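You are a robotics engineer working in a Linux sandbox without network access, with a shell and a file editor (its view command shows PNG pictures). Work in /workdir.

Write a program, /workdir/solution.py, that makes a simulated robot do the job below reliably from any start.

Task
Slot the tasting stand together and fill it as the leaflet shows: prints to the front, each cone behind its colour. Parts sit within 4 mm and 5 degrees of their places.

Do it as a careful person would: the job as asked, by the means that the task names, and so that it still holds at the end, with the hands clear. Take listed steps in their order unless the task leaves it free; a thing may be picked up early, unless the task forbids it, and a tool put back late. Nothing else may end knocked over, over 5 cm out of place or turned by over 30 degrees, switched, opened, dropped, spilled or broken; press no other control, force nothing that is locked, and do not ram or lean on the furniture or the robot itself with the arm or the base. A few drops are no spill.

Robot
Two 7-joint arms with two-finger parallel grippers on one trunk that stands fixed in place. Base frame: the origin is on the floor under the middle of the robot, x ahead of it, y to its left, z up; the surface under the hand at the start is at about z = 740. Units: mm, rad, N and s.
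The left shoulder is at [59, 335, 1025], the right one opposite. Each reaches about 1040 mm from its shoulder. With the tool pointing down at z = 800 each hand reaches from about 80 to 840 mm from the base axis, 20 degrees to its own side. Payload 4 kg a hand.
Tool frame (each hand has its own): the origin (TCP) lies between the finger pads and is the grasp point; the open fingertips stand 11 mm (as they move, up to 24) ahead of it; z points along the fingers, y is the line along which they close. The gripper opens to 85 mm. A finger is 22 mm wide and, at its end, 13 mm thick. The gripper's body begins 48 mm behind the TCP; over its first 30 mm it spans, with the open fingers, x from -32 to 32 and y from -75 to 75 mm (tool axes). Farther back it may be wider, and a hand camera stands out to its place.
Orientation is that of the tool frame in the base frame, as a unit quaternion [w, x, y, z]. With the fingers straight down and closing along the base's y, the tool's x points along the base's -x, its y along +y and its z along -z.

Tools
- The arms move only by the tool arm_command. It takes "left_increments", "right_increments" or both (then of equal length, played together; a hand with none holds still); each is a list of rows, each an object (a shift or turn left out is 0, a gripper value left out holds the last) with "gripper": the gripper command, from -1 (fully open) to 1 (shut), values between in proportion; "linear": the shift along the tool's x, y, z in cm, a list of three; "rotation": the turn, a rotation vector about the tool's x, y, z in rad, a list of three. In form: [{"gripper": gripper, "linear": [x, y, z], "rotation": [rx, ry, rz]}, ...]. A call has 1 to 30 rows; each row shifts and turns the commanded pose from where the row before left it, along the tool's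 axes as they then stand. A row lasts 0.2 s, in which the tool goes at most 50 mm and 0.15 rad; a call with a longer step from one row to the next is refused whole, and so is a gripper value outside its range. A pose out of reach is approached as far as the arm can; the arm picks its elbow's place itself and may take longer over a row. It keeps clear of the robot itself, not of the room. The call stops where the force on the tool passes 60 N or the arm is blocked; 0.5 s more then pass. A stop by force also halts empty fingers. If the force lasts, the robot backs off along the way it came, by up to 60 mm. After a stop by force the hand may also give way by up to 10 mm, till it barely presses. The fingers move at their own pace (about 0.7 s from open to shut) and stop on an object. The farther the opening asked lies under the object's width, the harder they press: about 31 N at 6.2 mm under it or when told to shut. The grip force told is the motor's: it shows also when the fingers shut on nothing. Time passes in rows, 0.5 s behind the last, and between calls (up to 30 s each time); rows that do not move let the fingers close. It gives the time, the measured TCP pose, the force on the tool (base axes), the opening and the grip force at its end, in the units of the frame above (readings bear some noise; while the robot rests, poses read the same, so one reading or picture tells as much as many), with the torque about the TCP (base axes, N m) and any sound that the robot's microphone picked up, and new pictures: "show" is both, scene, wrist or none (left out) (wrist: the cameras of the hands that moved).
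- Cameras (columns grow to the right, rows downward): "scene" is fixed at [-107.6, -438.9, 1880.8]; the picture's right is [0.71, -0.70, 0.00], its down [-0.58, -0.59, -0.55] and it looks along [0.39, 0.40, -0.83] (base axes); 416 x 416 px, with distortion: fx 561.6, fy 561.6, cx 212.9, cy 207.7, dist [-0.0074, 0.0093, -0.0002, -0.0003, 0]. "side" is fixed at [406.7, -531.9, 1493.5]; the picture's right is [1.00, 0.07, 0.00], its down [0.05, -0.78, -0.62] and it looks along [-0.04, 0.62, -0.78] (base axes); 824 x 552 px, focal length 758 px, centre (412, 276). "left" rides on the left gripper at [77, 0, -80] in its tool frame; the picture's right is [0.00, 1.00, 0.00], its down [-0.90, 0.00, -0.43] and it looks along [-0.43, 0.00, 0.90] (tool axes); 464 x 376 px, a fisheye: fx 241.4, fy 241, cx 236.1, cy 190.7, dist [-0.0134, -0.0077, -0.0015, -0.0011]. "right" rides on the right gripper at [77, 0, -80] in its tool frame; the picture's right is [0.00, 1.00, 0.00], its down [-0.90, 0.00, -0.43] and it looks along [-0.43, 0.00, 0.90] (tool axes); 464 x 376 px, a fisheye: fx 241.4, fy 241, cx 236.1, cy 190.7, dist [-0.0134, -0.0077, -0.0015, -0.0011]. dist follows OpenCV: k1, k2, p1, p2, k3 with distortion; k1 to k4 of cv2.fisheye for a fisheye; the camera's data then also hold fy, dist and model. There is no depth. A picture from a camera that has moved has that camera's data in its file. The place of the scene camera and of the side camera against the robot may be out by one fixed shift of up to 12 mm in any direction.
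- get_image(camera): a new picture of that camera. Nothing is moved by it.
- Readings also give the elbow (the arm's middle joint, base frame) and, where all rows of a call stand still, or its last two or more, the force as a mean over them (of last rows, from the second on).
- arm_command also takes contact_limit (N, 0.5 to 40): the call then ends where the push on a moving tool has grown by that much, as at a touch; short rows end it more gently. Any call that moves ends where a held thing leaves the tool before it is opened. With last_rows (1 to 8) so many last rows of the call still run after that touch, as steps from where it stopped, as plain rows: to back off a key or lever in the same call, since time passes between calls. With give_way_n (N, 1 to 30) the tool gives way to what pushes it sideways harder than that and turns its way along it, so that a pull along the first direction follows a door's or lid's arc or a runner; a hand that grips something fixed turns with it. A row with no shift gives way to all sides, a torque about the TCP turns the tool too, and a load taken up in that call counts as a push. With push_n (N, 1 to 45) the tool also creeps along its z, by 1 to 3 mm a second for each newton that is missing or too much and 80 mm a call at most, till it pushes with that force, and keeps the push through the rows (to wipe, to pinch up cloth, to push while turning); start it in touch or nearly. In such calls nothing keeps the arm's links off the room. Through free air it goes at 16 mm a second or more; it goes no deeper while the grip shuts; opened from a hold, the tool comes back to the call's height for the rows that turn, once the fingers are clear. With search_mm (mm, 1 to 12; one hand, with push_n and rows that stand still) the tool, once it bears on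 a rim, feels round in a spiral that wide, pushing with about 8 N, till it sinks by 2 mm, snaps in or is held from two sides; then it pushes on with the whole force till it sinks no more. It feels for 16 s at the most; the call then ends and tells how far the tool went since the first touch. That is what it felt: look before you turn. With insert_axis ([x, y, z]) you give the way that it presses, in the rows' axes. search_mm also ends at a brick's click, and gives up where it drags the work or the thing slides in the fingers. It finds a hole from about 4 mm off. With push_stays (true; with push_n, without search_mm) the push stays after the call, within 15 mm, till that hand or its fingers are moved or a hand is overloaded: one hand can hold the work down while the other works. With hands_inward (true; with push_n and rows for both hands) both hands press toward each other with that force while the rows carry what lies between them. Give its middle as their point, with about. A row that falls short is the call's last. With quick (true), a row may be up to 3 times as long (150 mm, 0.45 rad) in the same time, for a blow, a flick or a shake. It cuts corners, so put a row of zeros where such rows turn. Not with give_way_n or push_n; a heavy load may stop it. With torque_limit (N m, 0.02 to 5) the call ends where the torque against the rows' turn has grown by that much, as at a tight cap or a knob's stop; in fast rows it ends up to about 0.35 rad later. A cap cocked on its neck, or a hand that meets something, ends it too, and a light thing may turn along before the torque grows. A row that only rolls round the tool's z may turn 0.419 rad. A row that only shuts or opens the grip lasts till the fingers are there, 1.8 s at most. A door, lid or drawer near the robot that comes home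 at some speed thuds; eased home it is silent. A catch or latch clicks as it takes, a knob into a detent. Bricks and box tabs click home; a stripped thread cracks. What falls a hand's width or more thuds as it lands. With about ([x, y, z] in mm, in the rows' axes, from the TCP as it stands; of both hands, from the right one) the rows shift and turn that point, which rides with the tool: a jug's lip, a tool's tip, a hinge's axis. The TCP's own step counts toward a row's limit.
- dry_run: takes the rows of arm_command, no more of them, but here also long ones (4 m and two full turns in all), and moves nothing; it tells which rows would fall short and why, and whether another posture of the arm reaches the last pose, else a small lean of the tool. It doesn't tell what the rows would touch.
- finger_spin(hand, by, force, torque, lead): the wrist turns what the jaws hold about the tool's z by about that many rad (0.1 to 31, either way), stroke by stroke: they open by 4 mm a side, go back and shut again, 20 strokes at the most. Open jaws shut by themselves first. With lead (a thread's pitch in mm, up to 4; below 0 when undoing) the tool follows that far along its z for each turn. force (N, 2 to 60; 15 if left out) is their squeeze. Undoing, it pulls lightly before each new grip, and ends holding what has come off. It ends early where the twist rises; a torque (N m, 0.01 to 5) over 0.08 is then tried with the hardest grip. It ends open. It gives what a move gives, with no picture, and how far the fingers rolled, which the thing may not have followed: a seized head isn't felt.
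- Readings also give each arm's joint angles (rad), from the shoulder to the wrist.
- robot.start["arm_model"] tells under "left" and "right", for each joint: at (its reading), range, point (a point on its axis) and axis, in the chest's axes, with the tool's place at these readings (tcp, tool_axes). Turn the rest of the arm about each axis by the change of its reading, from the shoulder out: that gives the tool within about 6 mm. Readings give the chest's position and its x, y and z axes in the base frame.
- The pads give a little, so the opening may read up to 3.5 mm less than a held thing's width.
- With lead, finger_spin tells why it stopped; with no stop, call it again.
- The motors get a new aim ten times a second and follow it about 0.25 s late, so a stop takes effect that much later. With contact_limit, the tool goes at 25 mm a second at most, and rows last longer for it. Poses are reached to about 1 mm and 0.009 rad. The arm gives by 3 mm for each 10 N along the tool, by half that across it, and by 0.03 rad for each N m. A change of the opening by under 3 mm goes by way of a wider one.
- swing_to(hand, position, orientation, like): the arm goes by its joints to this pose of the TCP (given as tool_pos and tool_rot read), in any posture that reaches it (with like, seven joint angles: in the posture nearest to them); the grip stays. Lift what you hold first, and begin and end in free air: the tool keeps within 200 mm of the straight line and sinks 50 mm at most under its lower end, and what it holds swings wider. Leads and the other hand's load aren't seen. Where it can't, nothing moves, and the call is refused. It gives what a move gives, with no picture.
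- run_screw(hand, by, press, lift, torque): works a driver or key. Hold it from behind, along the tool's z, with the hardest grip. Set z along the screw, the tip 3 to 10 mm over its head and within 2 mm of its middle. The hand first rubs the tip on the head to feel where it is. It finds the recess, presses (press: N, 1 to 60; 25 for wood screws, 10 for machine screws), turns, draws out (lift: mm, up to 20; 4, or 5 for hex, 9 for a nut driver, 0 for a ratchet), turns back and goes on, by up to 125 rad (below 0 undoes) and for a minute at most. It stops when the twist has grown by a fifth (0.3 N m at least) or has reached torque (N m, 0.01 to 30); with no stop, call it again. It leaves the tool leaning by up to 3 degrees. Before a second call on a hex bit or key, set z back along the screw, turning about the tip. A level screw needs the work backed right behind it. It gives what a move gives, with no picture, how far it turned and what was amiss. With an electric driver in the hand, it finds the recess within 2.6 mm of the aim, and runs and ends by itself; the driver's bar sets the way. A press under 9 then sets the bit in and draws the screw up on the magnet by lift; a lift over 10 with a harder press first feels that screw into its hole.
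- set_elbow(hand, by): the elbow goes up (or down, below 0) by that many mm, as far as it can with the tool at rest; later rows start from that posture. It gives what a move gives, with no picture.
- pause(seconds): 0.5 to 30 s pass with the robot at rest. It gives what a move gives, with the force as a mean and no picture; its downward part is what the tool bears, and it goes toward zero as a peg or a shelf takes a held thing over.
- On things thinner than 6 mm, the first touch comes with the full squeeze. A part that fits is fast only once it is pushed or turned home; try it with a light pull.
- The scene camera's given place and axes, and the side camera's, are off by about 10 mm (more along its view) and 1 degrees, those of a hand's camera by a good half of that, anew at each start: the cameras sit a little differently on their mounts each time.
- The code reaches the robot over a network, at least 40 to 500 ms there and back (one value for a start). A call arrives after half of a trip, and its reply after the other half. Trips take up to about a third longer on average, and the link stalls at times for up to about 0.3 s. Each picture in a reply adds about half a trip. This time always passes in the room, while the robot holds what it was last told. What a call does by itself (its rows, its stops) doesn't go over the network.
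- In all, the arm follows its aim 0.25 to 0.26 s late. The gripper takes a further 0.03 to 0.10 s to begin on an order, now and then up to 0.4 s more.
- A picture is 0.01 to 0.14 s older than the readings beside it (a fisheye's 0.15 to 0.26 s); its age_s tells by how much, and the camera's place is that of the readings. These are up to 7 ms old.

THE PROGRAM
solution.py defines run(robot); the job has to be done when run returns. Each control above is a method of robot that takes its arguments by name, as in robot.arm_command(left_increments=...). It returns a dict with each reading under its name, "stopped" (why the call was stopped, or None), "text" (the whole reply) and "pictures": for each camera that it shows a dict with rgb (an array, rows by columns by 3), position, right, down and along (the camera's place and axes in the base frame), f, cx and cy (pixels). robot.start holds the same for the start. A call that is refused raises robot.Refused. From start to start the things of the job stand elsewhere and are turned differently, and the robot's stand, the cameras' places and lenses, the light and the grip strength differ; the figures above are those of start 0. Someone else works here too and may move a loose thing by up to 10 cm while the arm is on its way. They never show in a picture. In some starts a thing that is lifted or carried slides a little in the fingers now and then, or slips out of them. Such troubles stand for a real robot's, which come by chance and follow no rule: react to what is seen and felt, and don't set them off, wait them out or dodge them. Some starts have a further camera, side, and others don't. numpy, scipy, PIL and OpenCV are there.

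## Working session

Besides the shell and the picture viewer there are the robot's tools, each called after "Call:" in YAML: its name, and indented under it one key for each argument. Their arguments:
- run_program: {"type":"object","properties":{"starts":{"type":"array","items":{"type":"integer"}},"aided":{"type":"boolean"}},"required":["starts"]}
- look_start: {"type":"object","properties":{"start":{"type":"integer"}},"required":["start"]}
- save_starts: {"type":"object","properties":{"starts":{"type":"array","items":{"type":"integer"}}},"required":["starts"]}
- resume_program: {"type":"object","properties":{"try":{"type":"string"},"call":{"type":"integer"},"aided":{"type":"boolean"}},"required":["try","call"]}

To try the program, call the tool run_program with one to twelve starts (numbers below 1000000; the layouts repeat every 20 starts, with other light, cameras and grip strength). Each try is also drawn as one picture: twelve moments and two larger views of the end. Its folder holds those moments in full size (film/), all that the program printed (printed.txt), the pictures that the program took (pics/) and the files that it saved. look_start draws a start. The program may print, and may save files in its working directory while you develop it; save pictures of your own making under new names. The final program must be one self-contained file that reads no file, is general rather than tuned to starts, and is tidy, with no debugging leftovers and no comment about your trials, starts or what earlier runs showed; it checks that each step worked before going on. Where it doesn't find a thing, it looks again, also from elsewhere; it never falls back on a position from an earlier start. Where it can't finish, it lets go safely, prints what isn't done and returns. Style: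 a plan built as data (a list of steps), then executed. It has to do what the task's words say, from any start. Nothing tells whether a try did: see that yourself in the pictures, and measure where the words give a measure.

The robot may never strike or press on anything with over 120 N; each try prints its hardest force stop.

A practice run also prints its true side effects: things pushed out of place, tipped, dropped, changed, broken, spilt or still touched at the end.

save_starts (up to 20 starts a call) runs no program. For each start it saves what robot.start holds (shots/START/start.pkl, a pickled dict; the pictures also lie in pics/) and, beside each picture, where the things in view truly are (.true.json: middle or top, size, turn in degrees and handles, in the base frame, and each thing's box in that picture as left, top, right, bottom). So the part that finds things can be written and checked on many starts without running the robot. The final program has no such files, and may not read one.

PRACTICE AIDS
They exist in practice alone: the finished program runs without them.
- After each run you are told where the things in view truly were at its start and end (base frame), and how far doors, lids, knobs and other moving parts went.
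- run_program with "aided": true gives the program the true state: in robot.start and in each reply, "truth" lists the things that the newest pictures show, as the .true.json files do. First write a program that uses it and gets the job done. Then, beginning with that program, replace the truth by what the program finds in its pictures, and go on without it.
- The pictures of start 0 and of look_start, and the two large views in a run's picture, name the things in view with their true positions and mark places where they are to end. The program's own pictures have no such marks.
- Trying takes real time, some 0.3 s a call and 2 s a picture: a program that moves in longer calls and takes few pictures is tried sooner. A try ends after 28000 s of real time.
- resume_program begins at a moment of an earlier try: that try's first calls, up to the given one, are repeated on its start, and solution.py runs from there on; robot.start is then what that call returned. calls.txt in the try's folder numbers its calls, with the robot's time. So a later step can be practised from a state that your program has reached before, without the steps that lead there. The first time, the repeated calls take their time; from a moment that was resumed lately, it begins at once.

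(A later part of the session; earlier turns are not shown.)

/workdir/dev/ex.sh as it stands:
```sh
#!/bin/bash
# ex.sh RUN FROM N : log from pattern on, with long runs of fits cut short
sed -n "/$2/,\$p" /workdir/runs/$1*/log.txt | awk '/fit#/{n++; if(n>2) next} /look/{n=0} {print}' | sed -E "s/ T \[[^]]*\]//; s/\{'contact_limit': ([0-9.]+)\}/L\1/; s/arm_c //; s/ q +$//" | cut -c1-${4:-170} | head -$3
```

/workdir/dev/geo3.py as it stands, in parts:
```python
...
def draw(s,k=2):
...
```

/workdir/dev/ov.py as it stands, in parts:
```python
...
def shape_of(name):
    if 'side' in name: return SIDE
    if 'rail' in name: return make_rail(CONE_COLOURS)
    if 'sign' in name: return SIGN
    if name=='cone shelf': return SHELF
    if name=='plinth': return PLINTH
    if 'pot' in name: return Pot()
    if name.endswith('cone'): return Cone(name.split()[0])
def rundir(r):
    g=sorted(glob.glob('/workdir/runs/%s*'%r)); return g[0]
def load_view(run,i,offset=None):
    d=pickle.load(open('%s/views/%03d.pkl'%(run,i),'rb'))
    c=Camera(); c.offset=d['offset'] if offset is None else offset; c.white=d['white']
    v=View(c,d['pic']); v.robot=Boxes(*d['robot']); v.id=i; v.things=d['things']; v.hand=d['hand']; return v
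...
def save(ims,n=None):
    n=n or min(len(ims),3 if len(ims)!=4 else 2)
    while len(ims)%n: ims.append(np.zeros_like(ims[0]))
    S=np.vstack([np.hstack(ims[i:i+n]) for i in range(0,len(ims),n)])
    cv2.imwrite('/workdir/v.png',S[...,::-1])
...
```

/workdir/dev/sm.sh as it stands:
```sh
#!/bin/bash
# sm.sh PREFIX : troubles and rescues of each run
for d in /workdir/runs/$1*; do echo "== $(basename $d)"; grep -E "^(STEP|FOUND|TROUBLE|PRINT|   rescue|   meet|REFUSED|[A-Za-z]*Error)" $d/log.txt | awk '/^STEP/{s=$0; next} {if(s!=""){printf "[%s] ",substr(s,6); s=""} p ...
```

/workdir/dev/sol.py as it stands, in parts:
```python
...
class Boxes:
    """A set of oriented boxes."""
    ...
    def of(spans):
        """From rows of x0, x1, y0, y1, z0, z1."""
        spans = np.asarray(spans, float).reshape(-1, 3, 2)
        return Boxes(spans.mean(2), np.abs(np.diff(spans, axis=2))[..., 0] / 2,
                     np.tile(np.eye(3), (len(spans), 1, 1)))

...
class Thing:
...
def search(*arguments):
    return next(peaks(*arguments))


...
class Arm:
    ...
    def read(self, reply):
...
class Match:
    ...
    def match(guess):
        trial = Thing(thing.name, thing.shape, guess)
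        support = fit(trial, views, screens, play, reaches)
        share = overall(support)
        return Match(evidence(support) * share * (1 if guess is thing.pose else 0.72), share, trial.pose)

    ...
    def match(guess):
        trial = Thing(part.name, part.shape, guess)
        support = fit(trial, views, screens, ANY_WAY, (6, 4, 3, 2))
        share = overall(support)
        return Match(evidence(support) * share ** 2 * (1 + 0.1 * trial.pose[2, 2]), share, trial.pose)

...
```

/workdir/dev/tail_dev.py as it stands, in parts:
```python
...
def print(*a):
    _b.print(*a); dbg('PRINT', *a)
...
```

```bash
cd /workdir/dev; ./sm.sh 038 120
```

```text
== 038_start1008

[inspect] PRINT The stand is built and filled.
== 038_start1042

[inspect] PRINT The stand is built and filled.
== 038_start1047

[inspect] PRINT The stand is built and filled.
== 038_start1059

[inspect] PRINT The stand is built and filled.
== 038_start1077

[label rail] Trouble("the label rail doesn't go in") | Trouble("the label rail doesn't go in") | F [433.21 -19.27 862.2 ] [0. 0.09 1. ] |  rescue right [(6.0, array([-0., 0., 27.]), array([-0., 0., -1.]))] | Trouble('no free way for the right arm') | F [433.83 -19.19 861.62] [-0. 0.09 1. ] |  rescue right [(6.0, array([-0., 0., 20.]), array([-0., 0., -1.]))] | Trouble("the label rail doesn't sit right") | F [423.55 -30.19 829.26] [-0. -0.29 0.96] |  rescue right [(6.0, array([5., 0., 21.]), array([0.26, 0. , -0.97]))] | Trouble("the label rail doesn't sit right") | F [422.22 -13.45 828.76] [0.01 -0.29 0.96] |  rescue right [(6.0, array([5., 0., 21.]), array([0.26, 0. , -0.97]))] | LOST | F [422.76 -1.39 839.83] [-0.01 -0.35 0.94] |  rescue right [(6.0, array([5., -0., 21.]), array([0.26, -0. , -0.97]))] | Blocked('the right hand met something')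 | Trouble('no free way for the right arm') | F [427.8 2.33 818.24] [0.01 -0.15 0.99] |  rescue left [(6.0, array([-0., 0., 20.]), array([-0., 0., -1.]))] | Trouble("the label rail doesn't sit right") | PRINT Stopped: the label rail doesn't sit right. | PRINT Not in place: label rail, cone shelf, sign board, red cone, green cone, yellow cone, blue cone, toothpick pot.
== 038_start1087

[rear side board] Blocked('the fingers met something beside the rear side board')
[inspect] PRINT The stand is built and filled.
== 038_start1109

[inspect] PRINT The stand is built and filled.
== 038_start1124

[inspect] PRINT The stand is built and filled.
== 038_start1127

[cone shelf] LOST | F [314.28 296.17 756.77] [0.06 -0.01 1. ]
[inspect] PRINT The stand is built and filled.
== 038_start72

[inspect] PRINT The stand is built and filled.
```

View /workdir/runs/038_start1077/film.png

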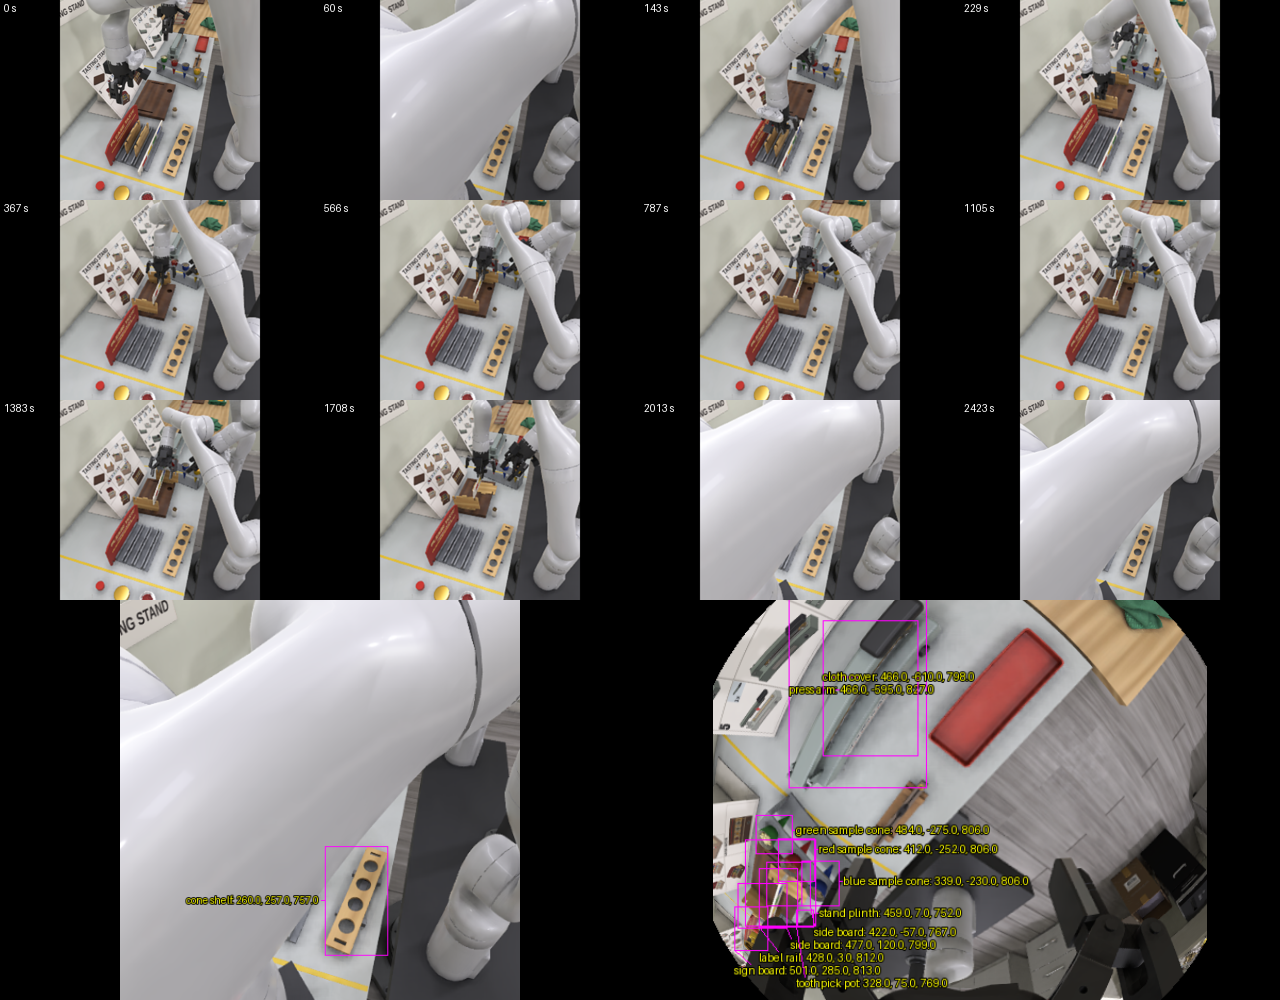

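```bash
cd /workdir/dev; grep -E "SEATED|   off|leans|short|TROUBLE|STEP|choice" /workdir/runs/038_start1077/log.txt | head -50 | cut -c1-150; ./ex.sh 038_start1077 "STEP label rail" 62 200
```

```text
STEP front side board
   choice left 1.8 [ 0.  0. -1.] 56.0
   off [-3.58  0.23 21.85 -0.05 -0.12  0.41]
   off [-0.58  0.59  0.61 -0.03  0.02 -0.09]
   short 0.3 [0.11 0.7 ]
   SEATED front side board True [-0.3  -0.45  0.77  0.16  0.   -0.1 ]
STEP rear side board
   choice left 2.5 [ 0.  0. -1.] 56.0
   off [-0.26  0.88 18.69 -0.26  0.28  0.2 ]
   off [-0.73 -0.4  -0.05  0.05  0.27 -0.19]
   short -0.7 [-0.15  0.49]
   SEATED rear side board True [-0.22 -0.16  0.42  0.18  0.23 -0.27]
STEP label rail
   choice left 3.0 [-0.  0. -1.] 51
   leans [0.29 0.09]
   off [ 0.1  -0.64 22.49  0.15  0.13 -0.31]
   leans [0.33 0.22]
   off [-0.15  0.46 -0.34  0.12 -0.05  0.11]
   short 12.7 [-1.3   0.68]
   leans [0.34 0.22]
   off [ 1.7   0.51 -1.23  0.03 -2.62  0.06]
   leans [0.29 0.22]
   off [-0.15 -0.36  0.12  0.18 -0.16  0.1 ]
   short 26.5 [0.17 1.7 ]
   leans [0.74 0.22]
   off [ 2.03  0.91  0.47  0.   -1.38  0.04]
   leans [0.55 0.22]
   off [ 0.27 -0.13 -0.49  0.04 -0.28  0.09]
   short 31.4 [-1.66  0.49]
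   leans [0.55 0.22]
   off [ 0.1   2.06 -0.21  0.15 -3.23 -0.03]
   leans [-0.24  0.22]
   off [ 0.18 -0.26 -0.58 -0.16  0.01  0.02]
   short 26.4 [-1.95  1.52]
   leans [0.49 0.22]
   off [-2.42 -0.07 -0.05 -0.28 -4.93 -0.31]
   leans [0.55 0.22]
   off [ 0.38 -0.1   0.21  0.15 -0.12 -0.16]
   short 27.1 [-2.1   0.32]
   leans [0.53 0.22]
   off [-0.57 -0.28 -0.44  0.02 -4.63 -0.21]
   leans [-0.    0.22]
   off [-0.8  -0.32  0.42  0.14 -0.32  0.06]
   short 34.7 [-0.59  0.75]
   leans [0.32 0.22]
   off [-1.2  -0.18  0.28 -0.07 -3.1  -0.02]
   leans [0.58 0.22]
   off [-1.04 -0.72 -0.07 -0.01 -0.36 -0.13]
   short 37.8 [-1.57  0.66]
   leans [0.59 0.22]
STEP label rail
   choice left 3.0 [-0.  0. -1.] 51
#94 258s l 2  [473.9, 109.4, 885.2] F [0.0, -0.8, -0.3] w 23.8 0.1
#95 262s l 15  [374.6, 293.5, 920.5] F [0.0, 0.4, -0.8] w 23.8 0.1 q [-0.4, 0.2, -0.6, 2.1, 0.2, 0.9, 1.3] 
#96 263s l 2  [374.6, 293.4, 920.4] F [-0.2, -0.4, -0.3] w 23.8 0.0
look 29 left [374.1 293.2 920.5|-93.3 t0.2]
  fit#38 label rail [29] [375.8 292.7 746.3|-93.3 t0.1] d [ 0.3  0.2  0.2 -0.2  0.  -0. ] 0.92/121
#97 267s l 12 L6 [377.2, 292.8, 841.5] F [0.0, -0.6, 0.2] w 23.8 0.1 q [-0.3, 0.4, -0.5, 2.2, 0.4, 0.6, 1.1] 
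#98 268s l 2  [377.3, 292.9, 841.6] F [-0.2, -0.4, 1.1] w 23.8 0.0
look 30 left [377.0 292.6 841.8|-93.2 t0.4]
  fit#39 label rail [30] [374.0 292.8 746.3|-93.4 t2.1] d [ 0.1 -1.8  0.  -2.2  0.  -0. ] 0.98/93
  fit#40 sign board [30] [500.7 285.7 746.6|-93.1 t1.0] d [ 0.1 -0.8  0.2 -0.8  0.   0.3] 0.83/29
#99 270s l 3 L6 [376.4, 292.2, 842.8] F [0.6, -0.1, -0.9] w 23.8 0.1
#100 272s l 5 L6 [375.4, 293.7, 824.7] F [-0.1, 1.2, -0.3] w 23.8 0.1
#101 273s l 3 L6 [376.8, 293.2, 823.7] F [-0.4, 0.2, 0.2] w 23.8 0.1
#102 274s l 3 L6 [375.7, 292.8, 823.8] F [-0.6, 0.5, 1.1] w 23.8 0.1
#103 277s l 13 L5 [376.0, 292.9, 791.0] F [-0.5, 0.5, 1.1] w 23.8 0.1 q [-0.2, 0.6, -0.4, 2.2, 0.5, 0.5, 1.0] 
#104 279s l 5  [375.8, 292.8, 790.5] F [0.7, -0.4, -0.3] w 6.3 19.7
#105 283s l 14 L12 [375.8, 293.2, 837.3] F [-0.2, 0.6, -0.6] w 6.3 20.1 q [-0.3, 0.5, -0.5, 2.2, 0.4, 0.6, 1.1] 
#106 297s r 25  [290.6, -640.6, 1091.0] F [-0.5, 0.7, -0.4] w 85.3 0.1 q [-1.0, 0.2, -0.1, 1.5, 0.0, 1.5, 0.0] 
#107 302s l 19  [426.3, -8.3, 907.7] F [-0.6, 0.8, -1.1] w 6.3 19.9 q [0.4, 0.7, -0.6, 1.5, 0.4, 1.1, 0.5] 
#108 309s r 30  [290.5, -83.3, 1004.1] F [-0.1, 0.3, 0.4] w 85.3 0.0 q [0.5, 0.4, -1.1, 2.0, 0.9, 1.5, 0.7] 
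#109 311s r 6  [291.3, -9.4, 992.5] F [-0.3, -0.4, 0.4] w 85.3 0.2
#110 312s l 2  [426.1, -8.2, 907.7] F [-0.2, 0.4, -0.6] w 6.3 20.1
look 31 left [425.8 -8.6 907.9|-89.0 t0.2]
#111 313s r 2  [291.2, -9.3, 992.5] F [0.6, -0.4, 0.6] w 85.3 0.0
look 32 right [292.7 -9.4 992.8|-179.8 t39.9]
  fit#41 plinth [31, 32] [458.0 -7.2 740.0|-88.9 t0.0] d [ 0.4 -0.6 -0.  -0.   0.  -0. ] 1.00/97 0.59/135
  fit#42 label rail [31, 32] [425.9 -8.1 865.0|-89.2 t0.2] d [-0.1  0.1  1.4  0.1 -0.1 -0.1] 0.90/42 0.66/187
   leans [0.29 0.09]
   off [ 0.1  -0.64 22.49  0.15  0.13 -0.31]
#112 317s l 5 L6 [427.2, -8.1, 884.5] F [0.1, 0.2, -1.0] w 6.3 19.6
#113 318s l 2  [427.2, -8.1, 884.7] F [-0.6, 0.2, -0.4] w 6.3 19.9
look 33 left [427.0 -8.1 885.1|-88.7 t0.0]
#114 319s r 2  [291.2, -9.3, 992.5] F [0.4, 0.4, -1.3] w 85.3 0.1
look 34 right [292.8 -9.4 992.8|-179.7 t39.9]
  fit#63 plinth [33, 34] [458.1 -7.1 740.0|-88.9 t0.0] d [-0.1  0.1 -0.  -0.   0.   0. ] 0.98/99 0.60/102
  fit#64 label rail [33, 34] [427.1 -7.9 842.1|-88.8 t0.1] d [ 0.1  0.   0.1 -0.  -0.   0.1] 0.95/42 0.80/184
   leans [0.33 0.22]
   off [-0.15  0.46 -0.34  0.12 -0.05  0.11]
#115 321s l 3 L6 [427.2, -8.1, 884.6] F [0.4, -0.1, -0.9] w 6.3 19.7
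#116 323s l 3 L6 [425.8, -8.2, 886.2] F [-0.2, -0.1, -0.4] w 6.3 19.9
#117 324s l 3 L6 [425.9, -8.3, 884.7] F [0.0, 0.3, -0.6] w 6.3 19.7
#118 325s l 3 L6 [427.1, -8.9, 884.8] F [0.3, 0.7, -0.5] w 6.3 19.6
#119 331s l 30 L8 [427.4, -6.7, 854.1] F [-0.2, 0.6, 0.6] w 6.3 19.6 q [0.4, 0.7, -0.6, 1.6, 0.4, 1.0, 0.4] stopped in row 24 (left hand): touch
   short 12.7 [-1.3   0.68]
#120 334s l 13  [427.3, -8.8, 884.3] F [1.3, 1.0, -1.9] w 6.3 19.9 q [0.4, 0.7, -0.6, 1.5, 0.4, 1.0, 0.5] 
#121 335s l 2  [427.3, -8.5, 884.0] F [-0.2, 0.5, -0.5] w 6.3 20.0
look 35 left [427.1 -9.1 883.9|-88.7 t0.2]
#122 336s r 2  [291.3, -9.3, 992.5] F [0.4, -0.4, 0.3] w 85.3 0.0
look 36 right [292.8 -9.4 992.8|-179.8 t39.9]
  fit#67 plinth [35, 36] [458.1 -7.1 740.0|-88.9 t0.0] d [ 0.  0. -0. -0.  0.  0.] 0.95/99 0.57/102
  fit#68 label rail [35, 36] [427.2 -9.7 841.3|-88.8 t2.6] d [ 1.  -0.   0.2 -0.1 -2.7 -0. ] 0.95/39 0.84/183
   leans [0.34 0.22]
   off [ 1.7   0.51 -1.23  0.03 -2.62  0.06]
#123 338s l 3 L6 [426.9, -8.6, 886.3] F [-0.2, -0.5, -0.1] w 6.3 19.8
#124 339s l 3 L6 [427.3, -8.6, 884.7] F [0.1, -0.6, 0.0] w 6.3 20.3
#125 340s l 3 L6 [426.4, -9.0, 885.6] F [-0.1, 0.2, -0.7] w 6.3 20.6
#126 342s l 3 L6 [427.3, -8.7, 885.5] F [-0.1, 0.3, -0.4] w 6.3 19.2
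#127 343s l 3 L6 [426.3, -8.9, 885.1] F [-1.3, 0.4, -0.3] w 6.3 20.3
#128 344s l 2  [426.3, -8.8, 885.0] F [0.1, 0.2, -0.3] w 6.3 19.5
look 37 left [426.1 -9.1 885.4|-88.7 t2.6]
```

```bash
cd /workdir/dev; export OMP_NUM_THREADS=1; grep -E "fit#(4[3-9]|5[0-9]|6[0-9]|7[0-9]|8[0-5]) " /workdir/runs/038_start1077/log.txt | cut -c1-170 | grep -v "label rail\|plinth" | awk 'NR<3||NR>17' | head -30; cat > t13.py <<'EOF'
from shots import *
run=rundir(sys.argv[1]); ims=[]
for i in map(int,sys.argv[2:]):
    v=load_view(run,i); th=load_view(run,i+(2 if v.hand==load_view(run,i+1).hand or 1 else 1)).things
    items=[(Thing(k,shape_of(k),p),(0,255,255)) for k,p in v.things.items() if 'side' in k or 'rail' in k]
    ims.append(draw(v,items,Boxes.of([]),size=900,pad=12)[:640])
save(ims,2)
EOF
python3 t13.py 038_start1077 34 36 40 44
```

```text
  fit#61 rear side board [31, 32] [473.8 108.1 749.4|1.0 t0.3] d [-0.1 -0.  -0.   0.  -0.   0.1] 0.94/34 0.95/61
  fit#62 front side board [31, 32] [478.2 -122.1 749.5|1.0 t0.1] d [-0.2  0.1 -0.3 -0.2 -0.  -0. ] 0.86/87 0.88/60
```

View /workdir/v.png

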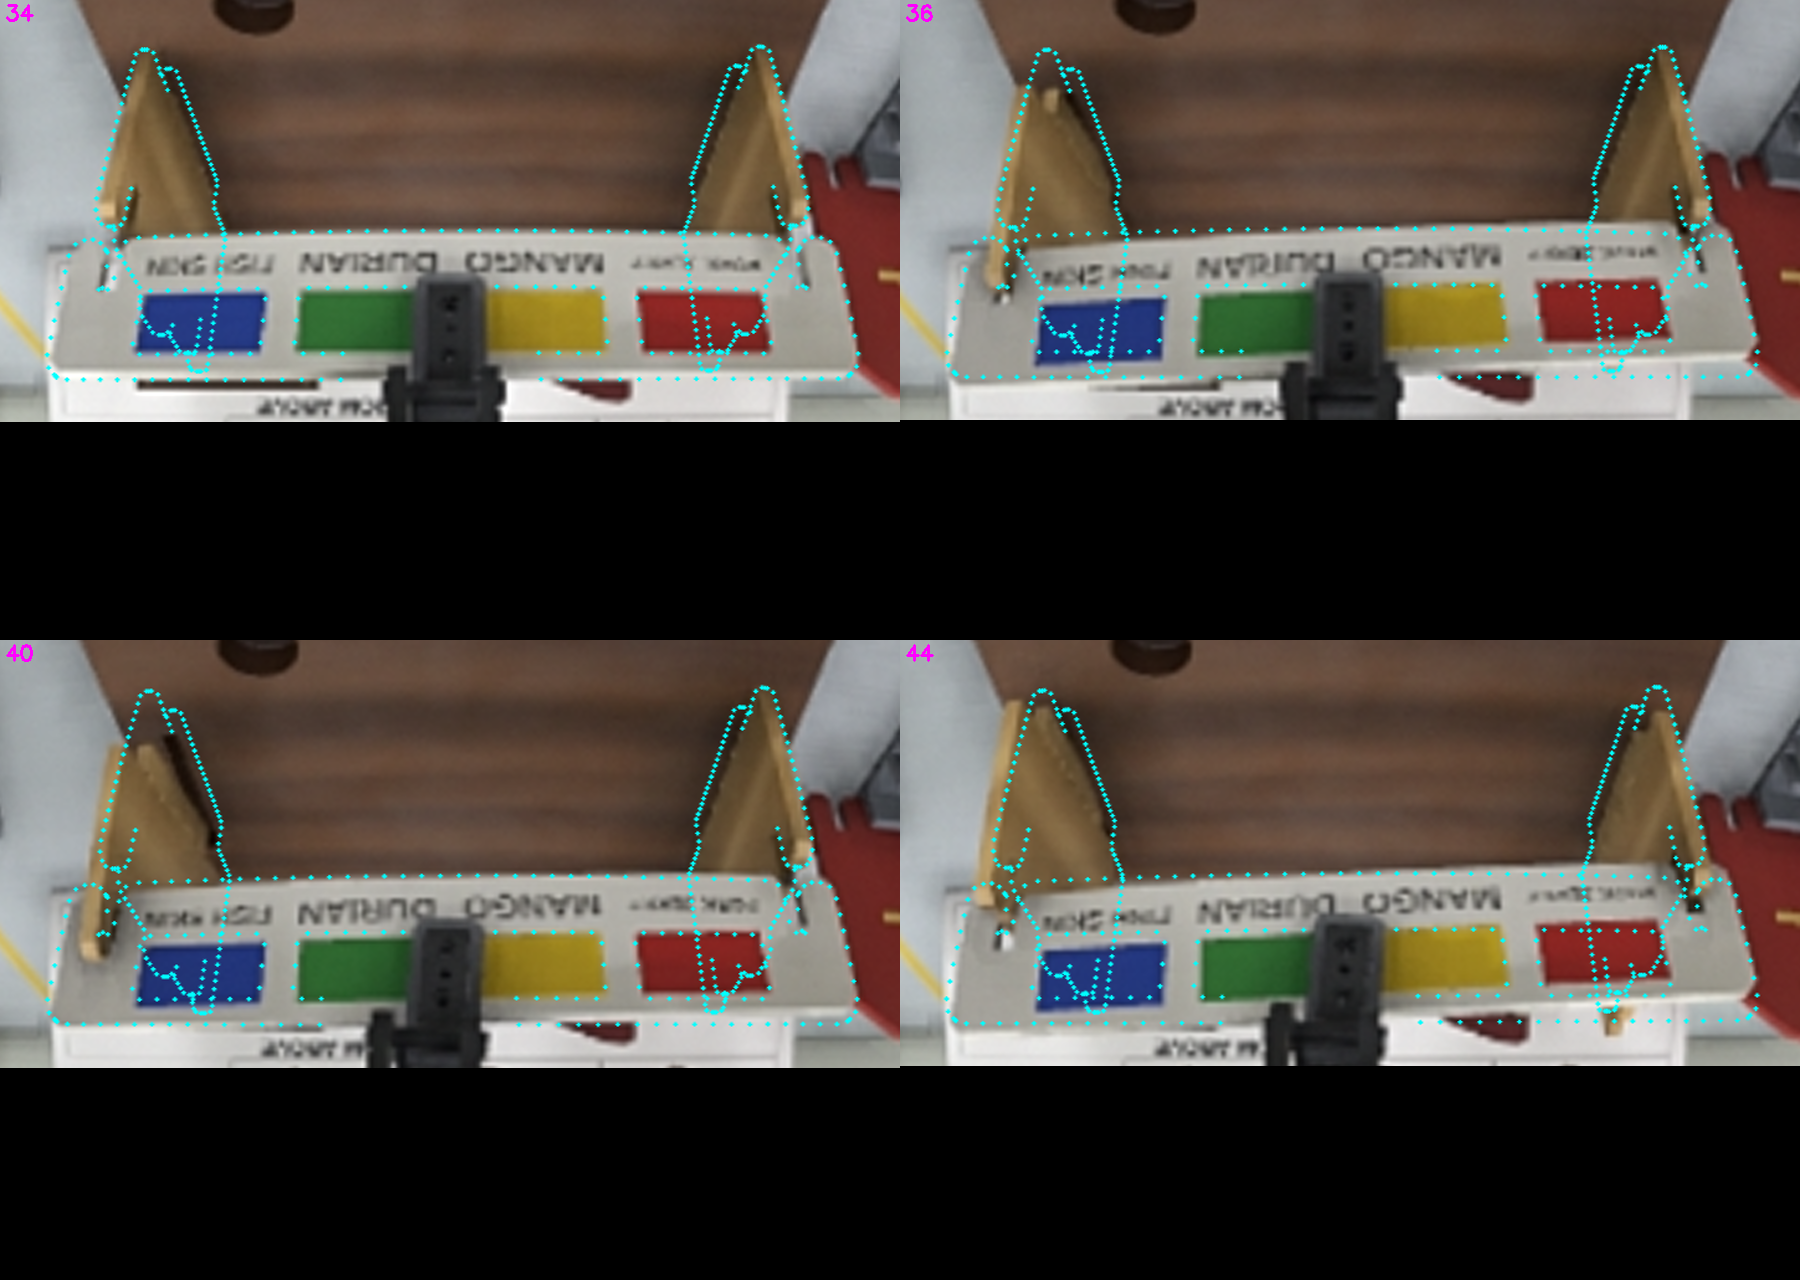

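```bash
cd /workdir/runs; grep -H "END real" 038*/log.txt 030*/log.txt 027*/log.txt | sed 's/\/log.txt:END//' | tr '\n' ';'; echo; python3 - <<'EOF'
import glob,re,numpy as np,collections
S=collections.defaultdict(list)
for f in sorted(glob.glob('/workdir/runs/0[123]*/log.txt')):
    if f.split('/')[3][:3]<'016': continue
    step=None; L=open(f).read().splitlines(); first=True
    for i,l in enumerate(L):
        if l.startswith('STEP'): step=l[5:]; first=True
        m=re.match(r'   short (\S+) \[(.*)\]',l)
        if m and first:
            first=False; g=re.search(r' w \S+ (\S+)',L[i-1])
            S[step.replace('front ','').replace('rear ','')].append((f.split('/')[3],float(m[1]),*map(float,m[2].split()),float(g[1]) if g else 0))
for k,v in S.items():
    A=np.array([r[1:] for r in v]); print(k,len(v),'short',np.percentile(A[:,0],[0,10,50,90,100]).round(1),'|x|',np.percentile(abs(A[:,1]),[50,90,100]).round(1),'|y|',np.percentile(abs(A[:,2]),[50,90,100]).round(1),'grip',np.percentile(A[:,3],[0,10,50,100]))
    print('    ',[r for r in v if r[1]>2.5][:12])
EOF
```

```text
038_start1008 real 1555s cpu 162s;038_start1042 real 1482s cpu 156s;038_start1047 real 1663s cpu 179s;038_start1059 real 1317s cpu 134s;038_start1077 real 4255s cpu 1227s;038_start1087 real 1401s cpu 150s;038_start1109 real 1474s cpu 163s;038_start1124 real 1613s cpu 196s;038_start1127 real 1574s cpu 189s;038_start72 real 1450s cpu 155s;030_start60 real 1372s cpu 318s;030_start61 real 1052s cpu 125s;030_start62 real 1255s cpu 319s;030_start64 real 1134s cpu 154s;030_start65 real 1074s cpu 133s;030_start72 real 632s cpu 70s;027_start60 real 1833s cpu 236s;027_start61 real 1661s cpu 177s;027_start62 real 1782s cpu 370s;027_start63 real 1693s cpu 143s;027_start64 real 1640s cpu 219s;027_start65 real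 1445s cpu 116s;027_start66 real 1642s cpu 147s;027_start67 real 1566s cpu 165s;027_start68 real 1644s cpu 174s;027_start69 real 1471s cpu 135s;027_start70 real 1881s cpu 190s;027_start71 real 1737s cpu 130s;
side board 172 short [-2.6 -1.5 -0.3 12.5 15.8] |x| [0.4 1.  3.2] |y| [0.3 0.8 1.7] grip [18.4 22.  32.1 42.9]
     [('016_start77419', 13.6, 0.57, 1.01, 32.3), ('016_start910026', 14.5, -0.46, 0.87, 32.5), ('019_start4', 12.9, -0.45, 0.76, 31.8), ('020_start9', 14.2, -1.01, -0.35, 35.5), ('021_start0', 15.8, 0.89, -0.54, 30.0), ('022_start48', 12.1, -0.07, 0.04, 33.5), ('022_start51', 13.2, -0.47, 0.3, 25.2), ('025_start300011', 11.9, 1.48, -1.56, 35.8), ('025_start52', 12.7, 0.34, -0.53, 28.0), ('025_start53', 12.7, 0.15, 0.13, 23.6), ('025_start54', 15.2, -0.51, -0.31, 25.4), ('025_start59', 12.5, -0.26, 0.74, 31.0)]
label rail 81 short [-2.1  0.   0.6  1.2 12.7] |x| [0.7 1.4 2.4] |y| [0.3 0.7 1. ] grip [17.9 21.6 32.2 42.4]
     [('038_start1077', 12.7, -1.3, 0.68, 19.6)]
cone shelf 80 short [-1.3 -0.5  0.2  1.1  9.8] |x| [0.5 1.1 1.5] |y| [0.4 0.8 1.1] grip [19.9  22.88 33.2  43.  ]
     [('025_start482', 8.6, 0.15, 0.49, 30.6), ('029_start63', 9.8, 1.29, -0.29, 21.8)]
sign board 75 short [-3.2  0.1  0.7  1.9 20.9] |x| [0.7 1.6 2.5] |y| [0.4 1.1 2.2] grip [19.1 22.3 32.5 42.3]
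     [('020_start5', 16.4, 0.01, -0.07, 32.6), ('021_start0', 20.9, -0.16, 2.18, 29.8), ('021_start18', 17.9, 2.5, 1.14, 27.1), ('027_start66', 5.7, 0.74, 0.5, 27.1), ('038_start1047', 13.4, 0.68, 0.26, 35.2), ('038_start1109', 13.4, -0.51, -0.35, 40.9)]
toothpick pot 63 short [-5.4  0.3  1.3  3.1 15.3] |x| [0.3 0.9 6.7] |y| [0.3 0.8 1.3] grip [19.5 23.2 32.4 42.8]
     [('021_start18', 14.1, 0.72, 0.03, 27.4), ('022_start42', 2.6, -0.17, 0.3, 31.5), ('022_start48', 15.3, -0.19, -0.44, 33.5), ('025_start300011', 3.0, -0.27, -0.24, 36.5), ('025_start482', 3.4, 0.59, 0.8, 30.6), ('025_start53', 3.1, 0.57, 0.6, 24.9), ('025_start54', 3.6, 0.71, 0.99, 26.7), ('038_start1042', 3.2, -0.75, 0.18, 24.0), ('038_start1047', 3.1, -0.09, 0.12, 35.9)]
```

```bash
cd /workdir/runs; for r in 020_start5 021_start0 021_start18 027_start66 038_start1047 038_start1109; do echo "== $r"; sed -n '/STEP sign/,/SEATED sign/p' $r/log.txt | grep -E "L8|limit': (8|12)|limit': 12.0|short|   off|leans|SEATED" | sed -E "s/ q .*\] / /; s/\{'contact_limit': ([0-9.]+)\}/L\1/; s/arm_c //" | cut -c1-140 | tail -n +4 | head -11; done; grep -A1 -E "#11[5-9] " 038_start1077/log.txt | cut -c1-150
```

```text
== 020_start5
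   leans [-0.41 -0.11]
   off [ 0.31 -0.85  0.7   0.03 -0.09 -0.2 ]
#244 736s l 30 L8 [648.3, -3.5, 932.6] F [-0.8, -0.5, -1.8] T [0.05, 0.04, -0.09] w 6.1 32.6 stopped in row 23 (left hand): touch
   short 16.4 [ 0.01 -0.07]
   leans [-0.72 -0.24]
   off [ 2.    0.03  1.4  -0.11 -1.   -0.27]
   leans [-0.77 -0.07]
   off [-0.69  0.02 -0.39  0.1  -0.11  0.18]
#259 763s l 30 L8 [648.0, -4.1, 917.8] F [-2.5, 1.3, 4.1] T [-0.07, 0.23, -0.18] w 6.1 33.2 
#260 764s l 4 L8 [647.9, -4.2, 917.8] F [-1.7, 1.3, 7.2] T [-0.01, 0.21, -0.19] w 6.1 33.1 q  
   short 1.7 [ 0.86 -0.36]
== 021_start0
   leans [0.71 0.14]
   off [-0.11  0.02  0.81 -0.24  0.04 -0.36]
#276 876s l 30 L8 [472.7, -10.2, 937.8] F [0.2, 0.6, 0.7] T [0.0, 0.0, 0.02] w 6.0 29.8 stopped in row 21 (left hand): touch
   short 20.9 [-0.16  2.18]
   leans [1.06 0.63]
   off [-0.23  1.55  0.24  0.02 -0.01 -0.18]
#281 890s l 30 L8 [471.0, -10.7, 918.6] F [-2.7, 0.8, 4.7] T [0.05, 0.16, -0.1] w 6.0 29.8 
#282 892s l 4 L8 [471.1, -10.8, 918.5] F [-2.0, 1.7, 10.2] T [0.11, 0.18, -0.09] w 6.0 29.9 q  
   short 1.2 [0.09 0.53]
   SEATED sign board True [ 0.54  0.18  0.73  0.15  0.25 -0.01]
== 021_start18
   leans [-0.26 -0.31]
   off [-0.56 -0.27  1.13 -0.19  0.45 -0.06]
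#247 754s l 30 L8 [390.5, 44.7, 941.2] F [1.0, 1.1, -0.6] T [0.16, -0.04, -0.01] w 6.0 27.1 stopped in row 21 (left hand): touch
   short 17.9 [2.5  1.14]
   leans [-0.57 -0.55]
   off [-1.62  1.84  0.13 -0.09  2.11 -0.38]
   leans [-0.5 -0.5]
   off [-0.24 -0.25 -0.16 -0.15  0.47 -0.28]
#256 774s l 30 L8 [390.4, 39.6, 944.0] F [1.3, 1.5, 0.5] T [-0.16, 0.0, 0.03] w 6.0 27.0 stopped in row 19 (left hand): touch
   short 20.8 [-1.34  0.62]
   leans [-0.24 -0.49]
== 027_start66
   leans [0.08 0.25]
   off [-0.3   0.9  -1.03 -0.2   0.08  0.1 ]
#183 530s l 30 L8 [474.1, 25.9, 923.0] F [-0.4, -0.1, -0.2] T [-0.03, 0.0, 0.0] w 5.7 27.1 stopped in row 30 (left hand): touch
   short 5.7 [0.74 0.5 ]
#184 532s l 9 L12.0 [474.2, 26.3, 922.9] F [-0.3, 1.1, 1.5] T [-0.02, 0.03, 0.0] w 5.7 27.2 stopped in row 7 (left hand): touch
   SEATED sign board True [ 0.28  0.51  0.62  0.02 -0.09  0.04]
== 038_start1047
   leans [1.29 0.1 ]
   off [-0.11  0.97 -0.02  0.21 -0.21 -0.51]
#190 510s l 30 L8 [584.4, 9.8, 930.1] F [1.9, -1.2, 0.4] T [-0.02, -0.09, -0.08] w 6.1 35.2 stopped in row 26 (left hand): touch
   short 13.4 [0.68 0.26]
   leans [ 0.24 -0.63]
   off [-2.49  0.84 -1.33 -0.1   1.98 -0.06]
   leans [ 0.32 -0.17]
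   off [ 0.22  0.32 -0.23 -0.05  0.13 -0.1 ]
#205 540s l 30 L8 [583.3, 9.5, 928.5] F [0.7, -0.8, -1.1] T [-0.18, -0.09, -0.12] w 6.1 35.5 stopped in row 26 (left hand): touch
   short 11.9 [3.58 0.28]
   leans [ 0.32 -0.17]
== 038_start1109
   leans [-0.07  0.29]
   off [ 0.13  0.67 -0.4   0.5   0.29  0.74]
#185 493s l 30 L8 [491.9, 72.5, 931.1] F [-1.6, 2.1, 1.1] T [0.1, -0.02, 0.05] w 5.8 40.9 stopped in row 25 (left hand): touch
   short 13.4 [-0.51 -0.35]
   leans [0.46 0.57]
   off [ 1.56 -0.2   0.26  0.11 -1.49 -0.47]
   leans [0.25 0.35]
   off [-0.14  0.65 -0.04  0.34 -0.05 -0.11]
#200 518s l 30 L8 [494.3, 71.6, 918.2] F [1.8, 1.4, 2.3] T [0.24, 0.14, 0.03] w 5.8 41.0 
#201 520s l 4 L8 [494.2, 71.6, 918.2] F [1.2, 1.9, 7.5] T [0.28, 0.24, 0.05] w 5.8 40.8 q  
   short 0.4 [-0.82  0.55]
#115 321s arm_c l 3 {'contact_limit': 6} [427.2, -8.1, 884.6] F [0.4, -0.1, -0.9] T [-0.02, 0.01, 0.04] w 6.3 19.7 q  
#116 323s arm_c l 3 {'contact_limit': 6} [425.8, -8.2, 886.2] F [-0.2, -0.1, -0.4] T [0.05, -0.01, 0.02] w 6.3 19.9 q  
#117 324s arm_c l 3 {'contact_limit': 6} [425.9, -8.3, 884.7] F [0.0, 0.3, -0.6] T [0.0, 0.04, -0.01] w 6.3 19.7 q  
#118 325s arm_c l 3 {'contact_limit': 6} [427.1, -8.9, 884.8] F [0.3, 0.7, -0.5] T [0.01, -0.02, 0.01] w 6.3 19.6 q  
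#119 331s arm_c l 30 {'contact_limit': 8} [427.4, -6.7, 854.1] F [-0.2, 0.6, 0.6] T [0.03, -0.02, -0.04] w 6.3 19.6 q [0.4, 0.7, -0.6, 1.6, 0.4, 1.0, 
   short 12.7 [-1.3   0.68]
--
  fit#115 plinth [43, 44] [458.3 -42.6 740.0|-88.9 t0.0] d [ 0.1 -0.  -0.  -0.   0.  -0. ] 0.60/111 0.14/151
  fit#116 plinth [43, 44] [458.6 -53.1 740.0|-88.9 t0.0] d [ 0.6 -0.  -0.  -0.  -0.  -0. ] 0.58/112 0.10/168
  fit#117 plinth [43, 44] [458.7 -62.6 740.0|-88.9 t0.0] d [ 0.1 -0.  -0.  -0.  -0.  -0. ] 0.53/115 0.08/172
  fit#118 plinth [43, 44] [458.9 -72.6 740.0|-88.9 t0.0] d [ 0.  -0.1 -0.  -0.  -0.  -0. ] 0.53/110 0.08/178
  fit#119 plinth [43, 44] [459.1 -82.8 740.0|-88.9 t0.0] d [ 0.2 -0.  -0.  -0.  -0.  -0. ] 0.51/106 0.07/175
  fit#120 plinth [43, 44] [459.3 -92.6 740.0|-88.9 t0.0] d [ 0.1 -0.1 -0.  -0.  -0.  -0. ] 0.48/104 0.07/177
```

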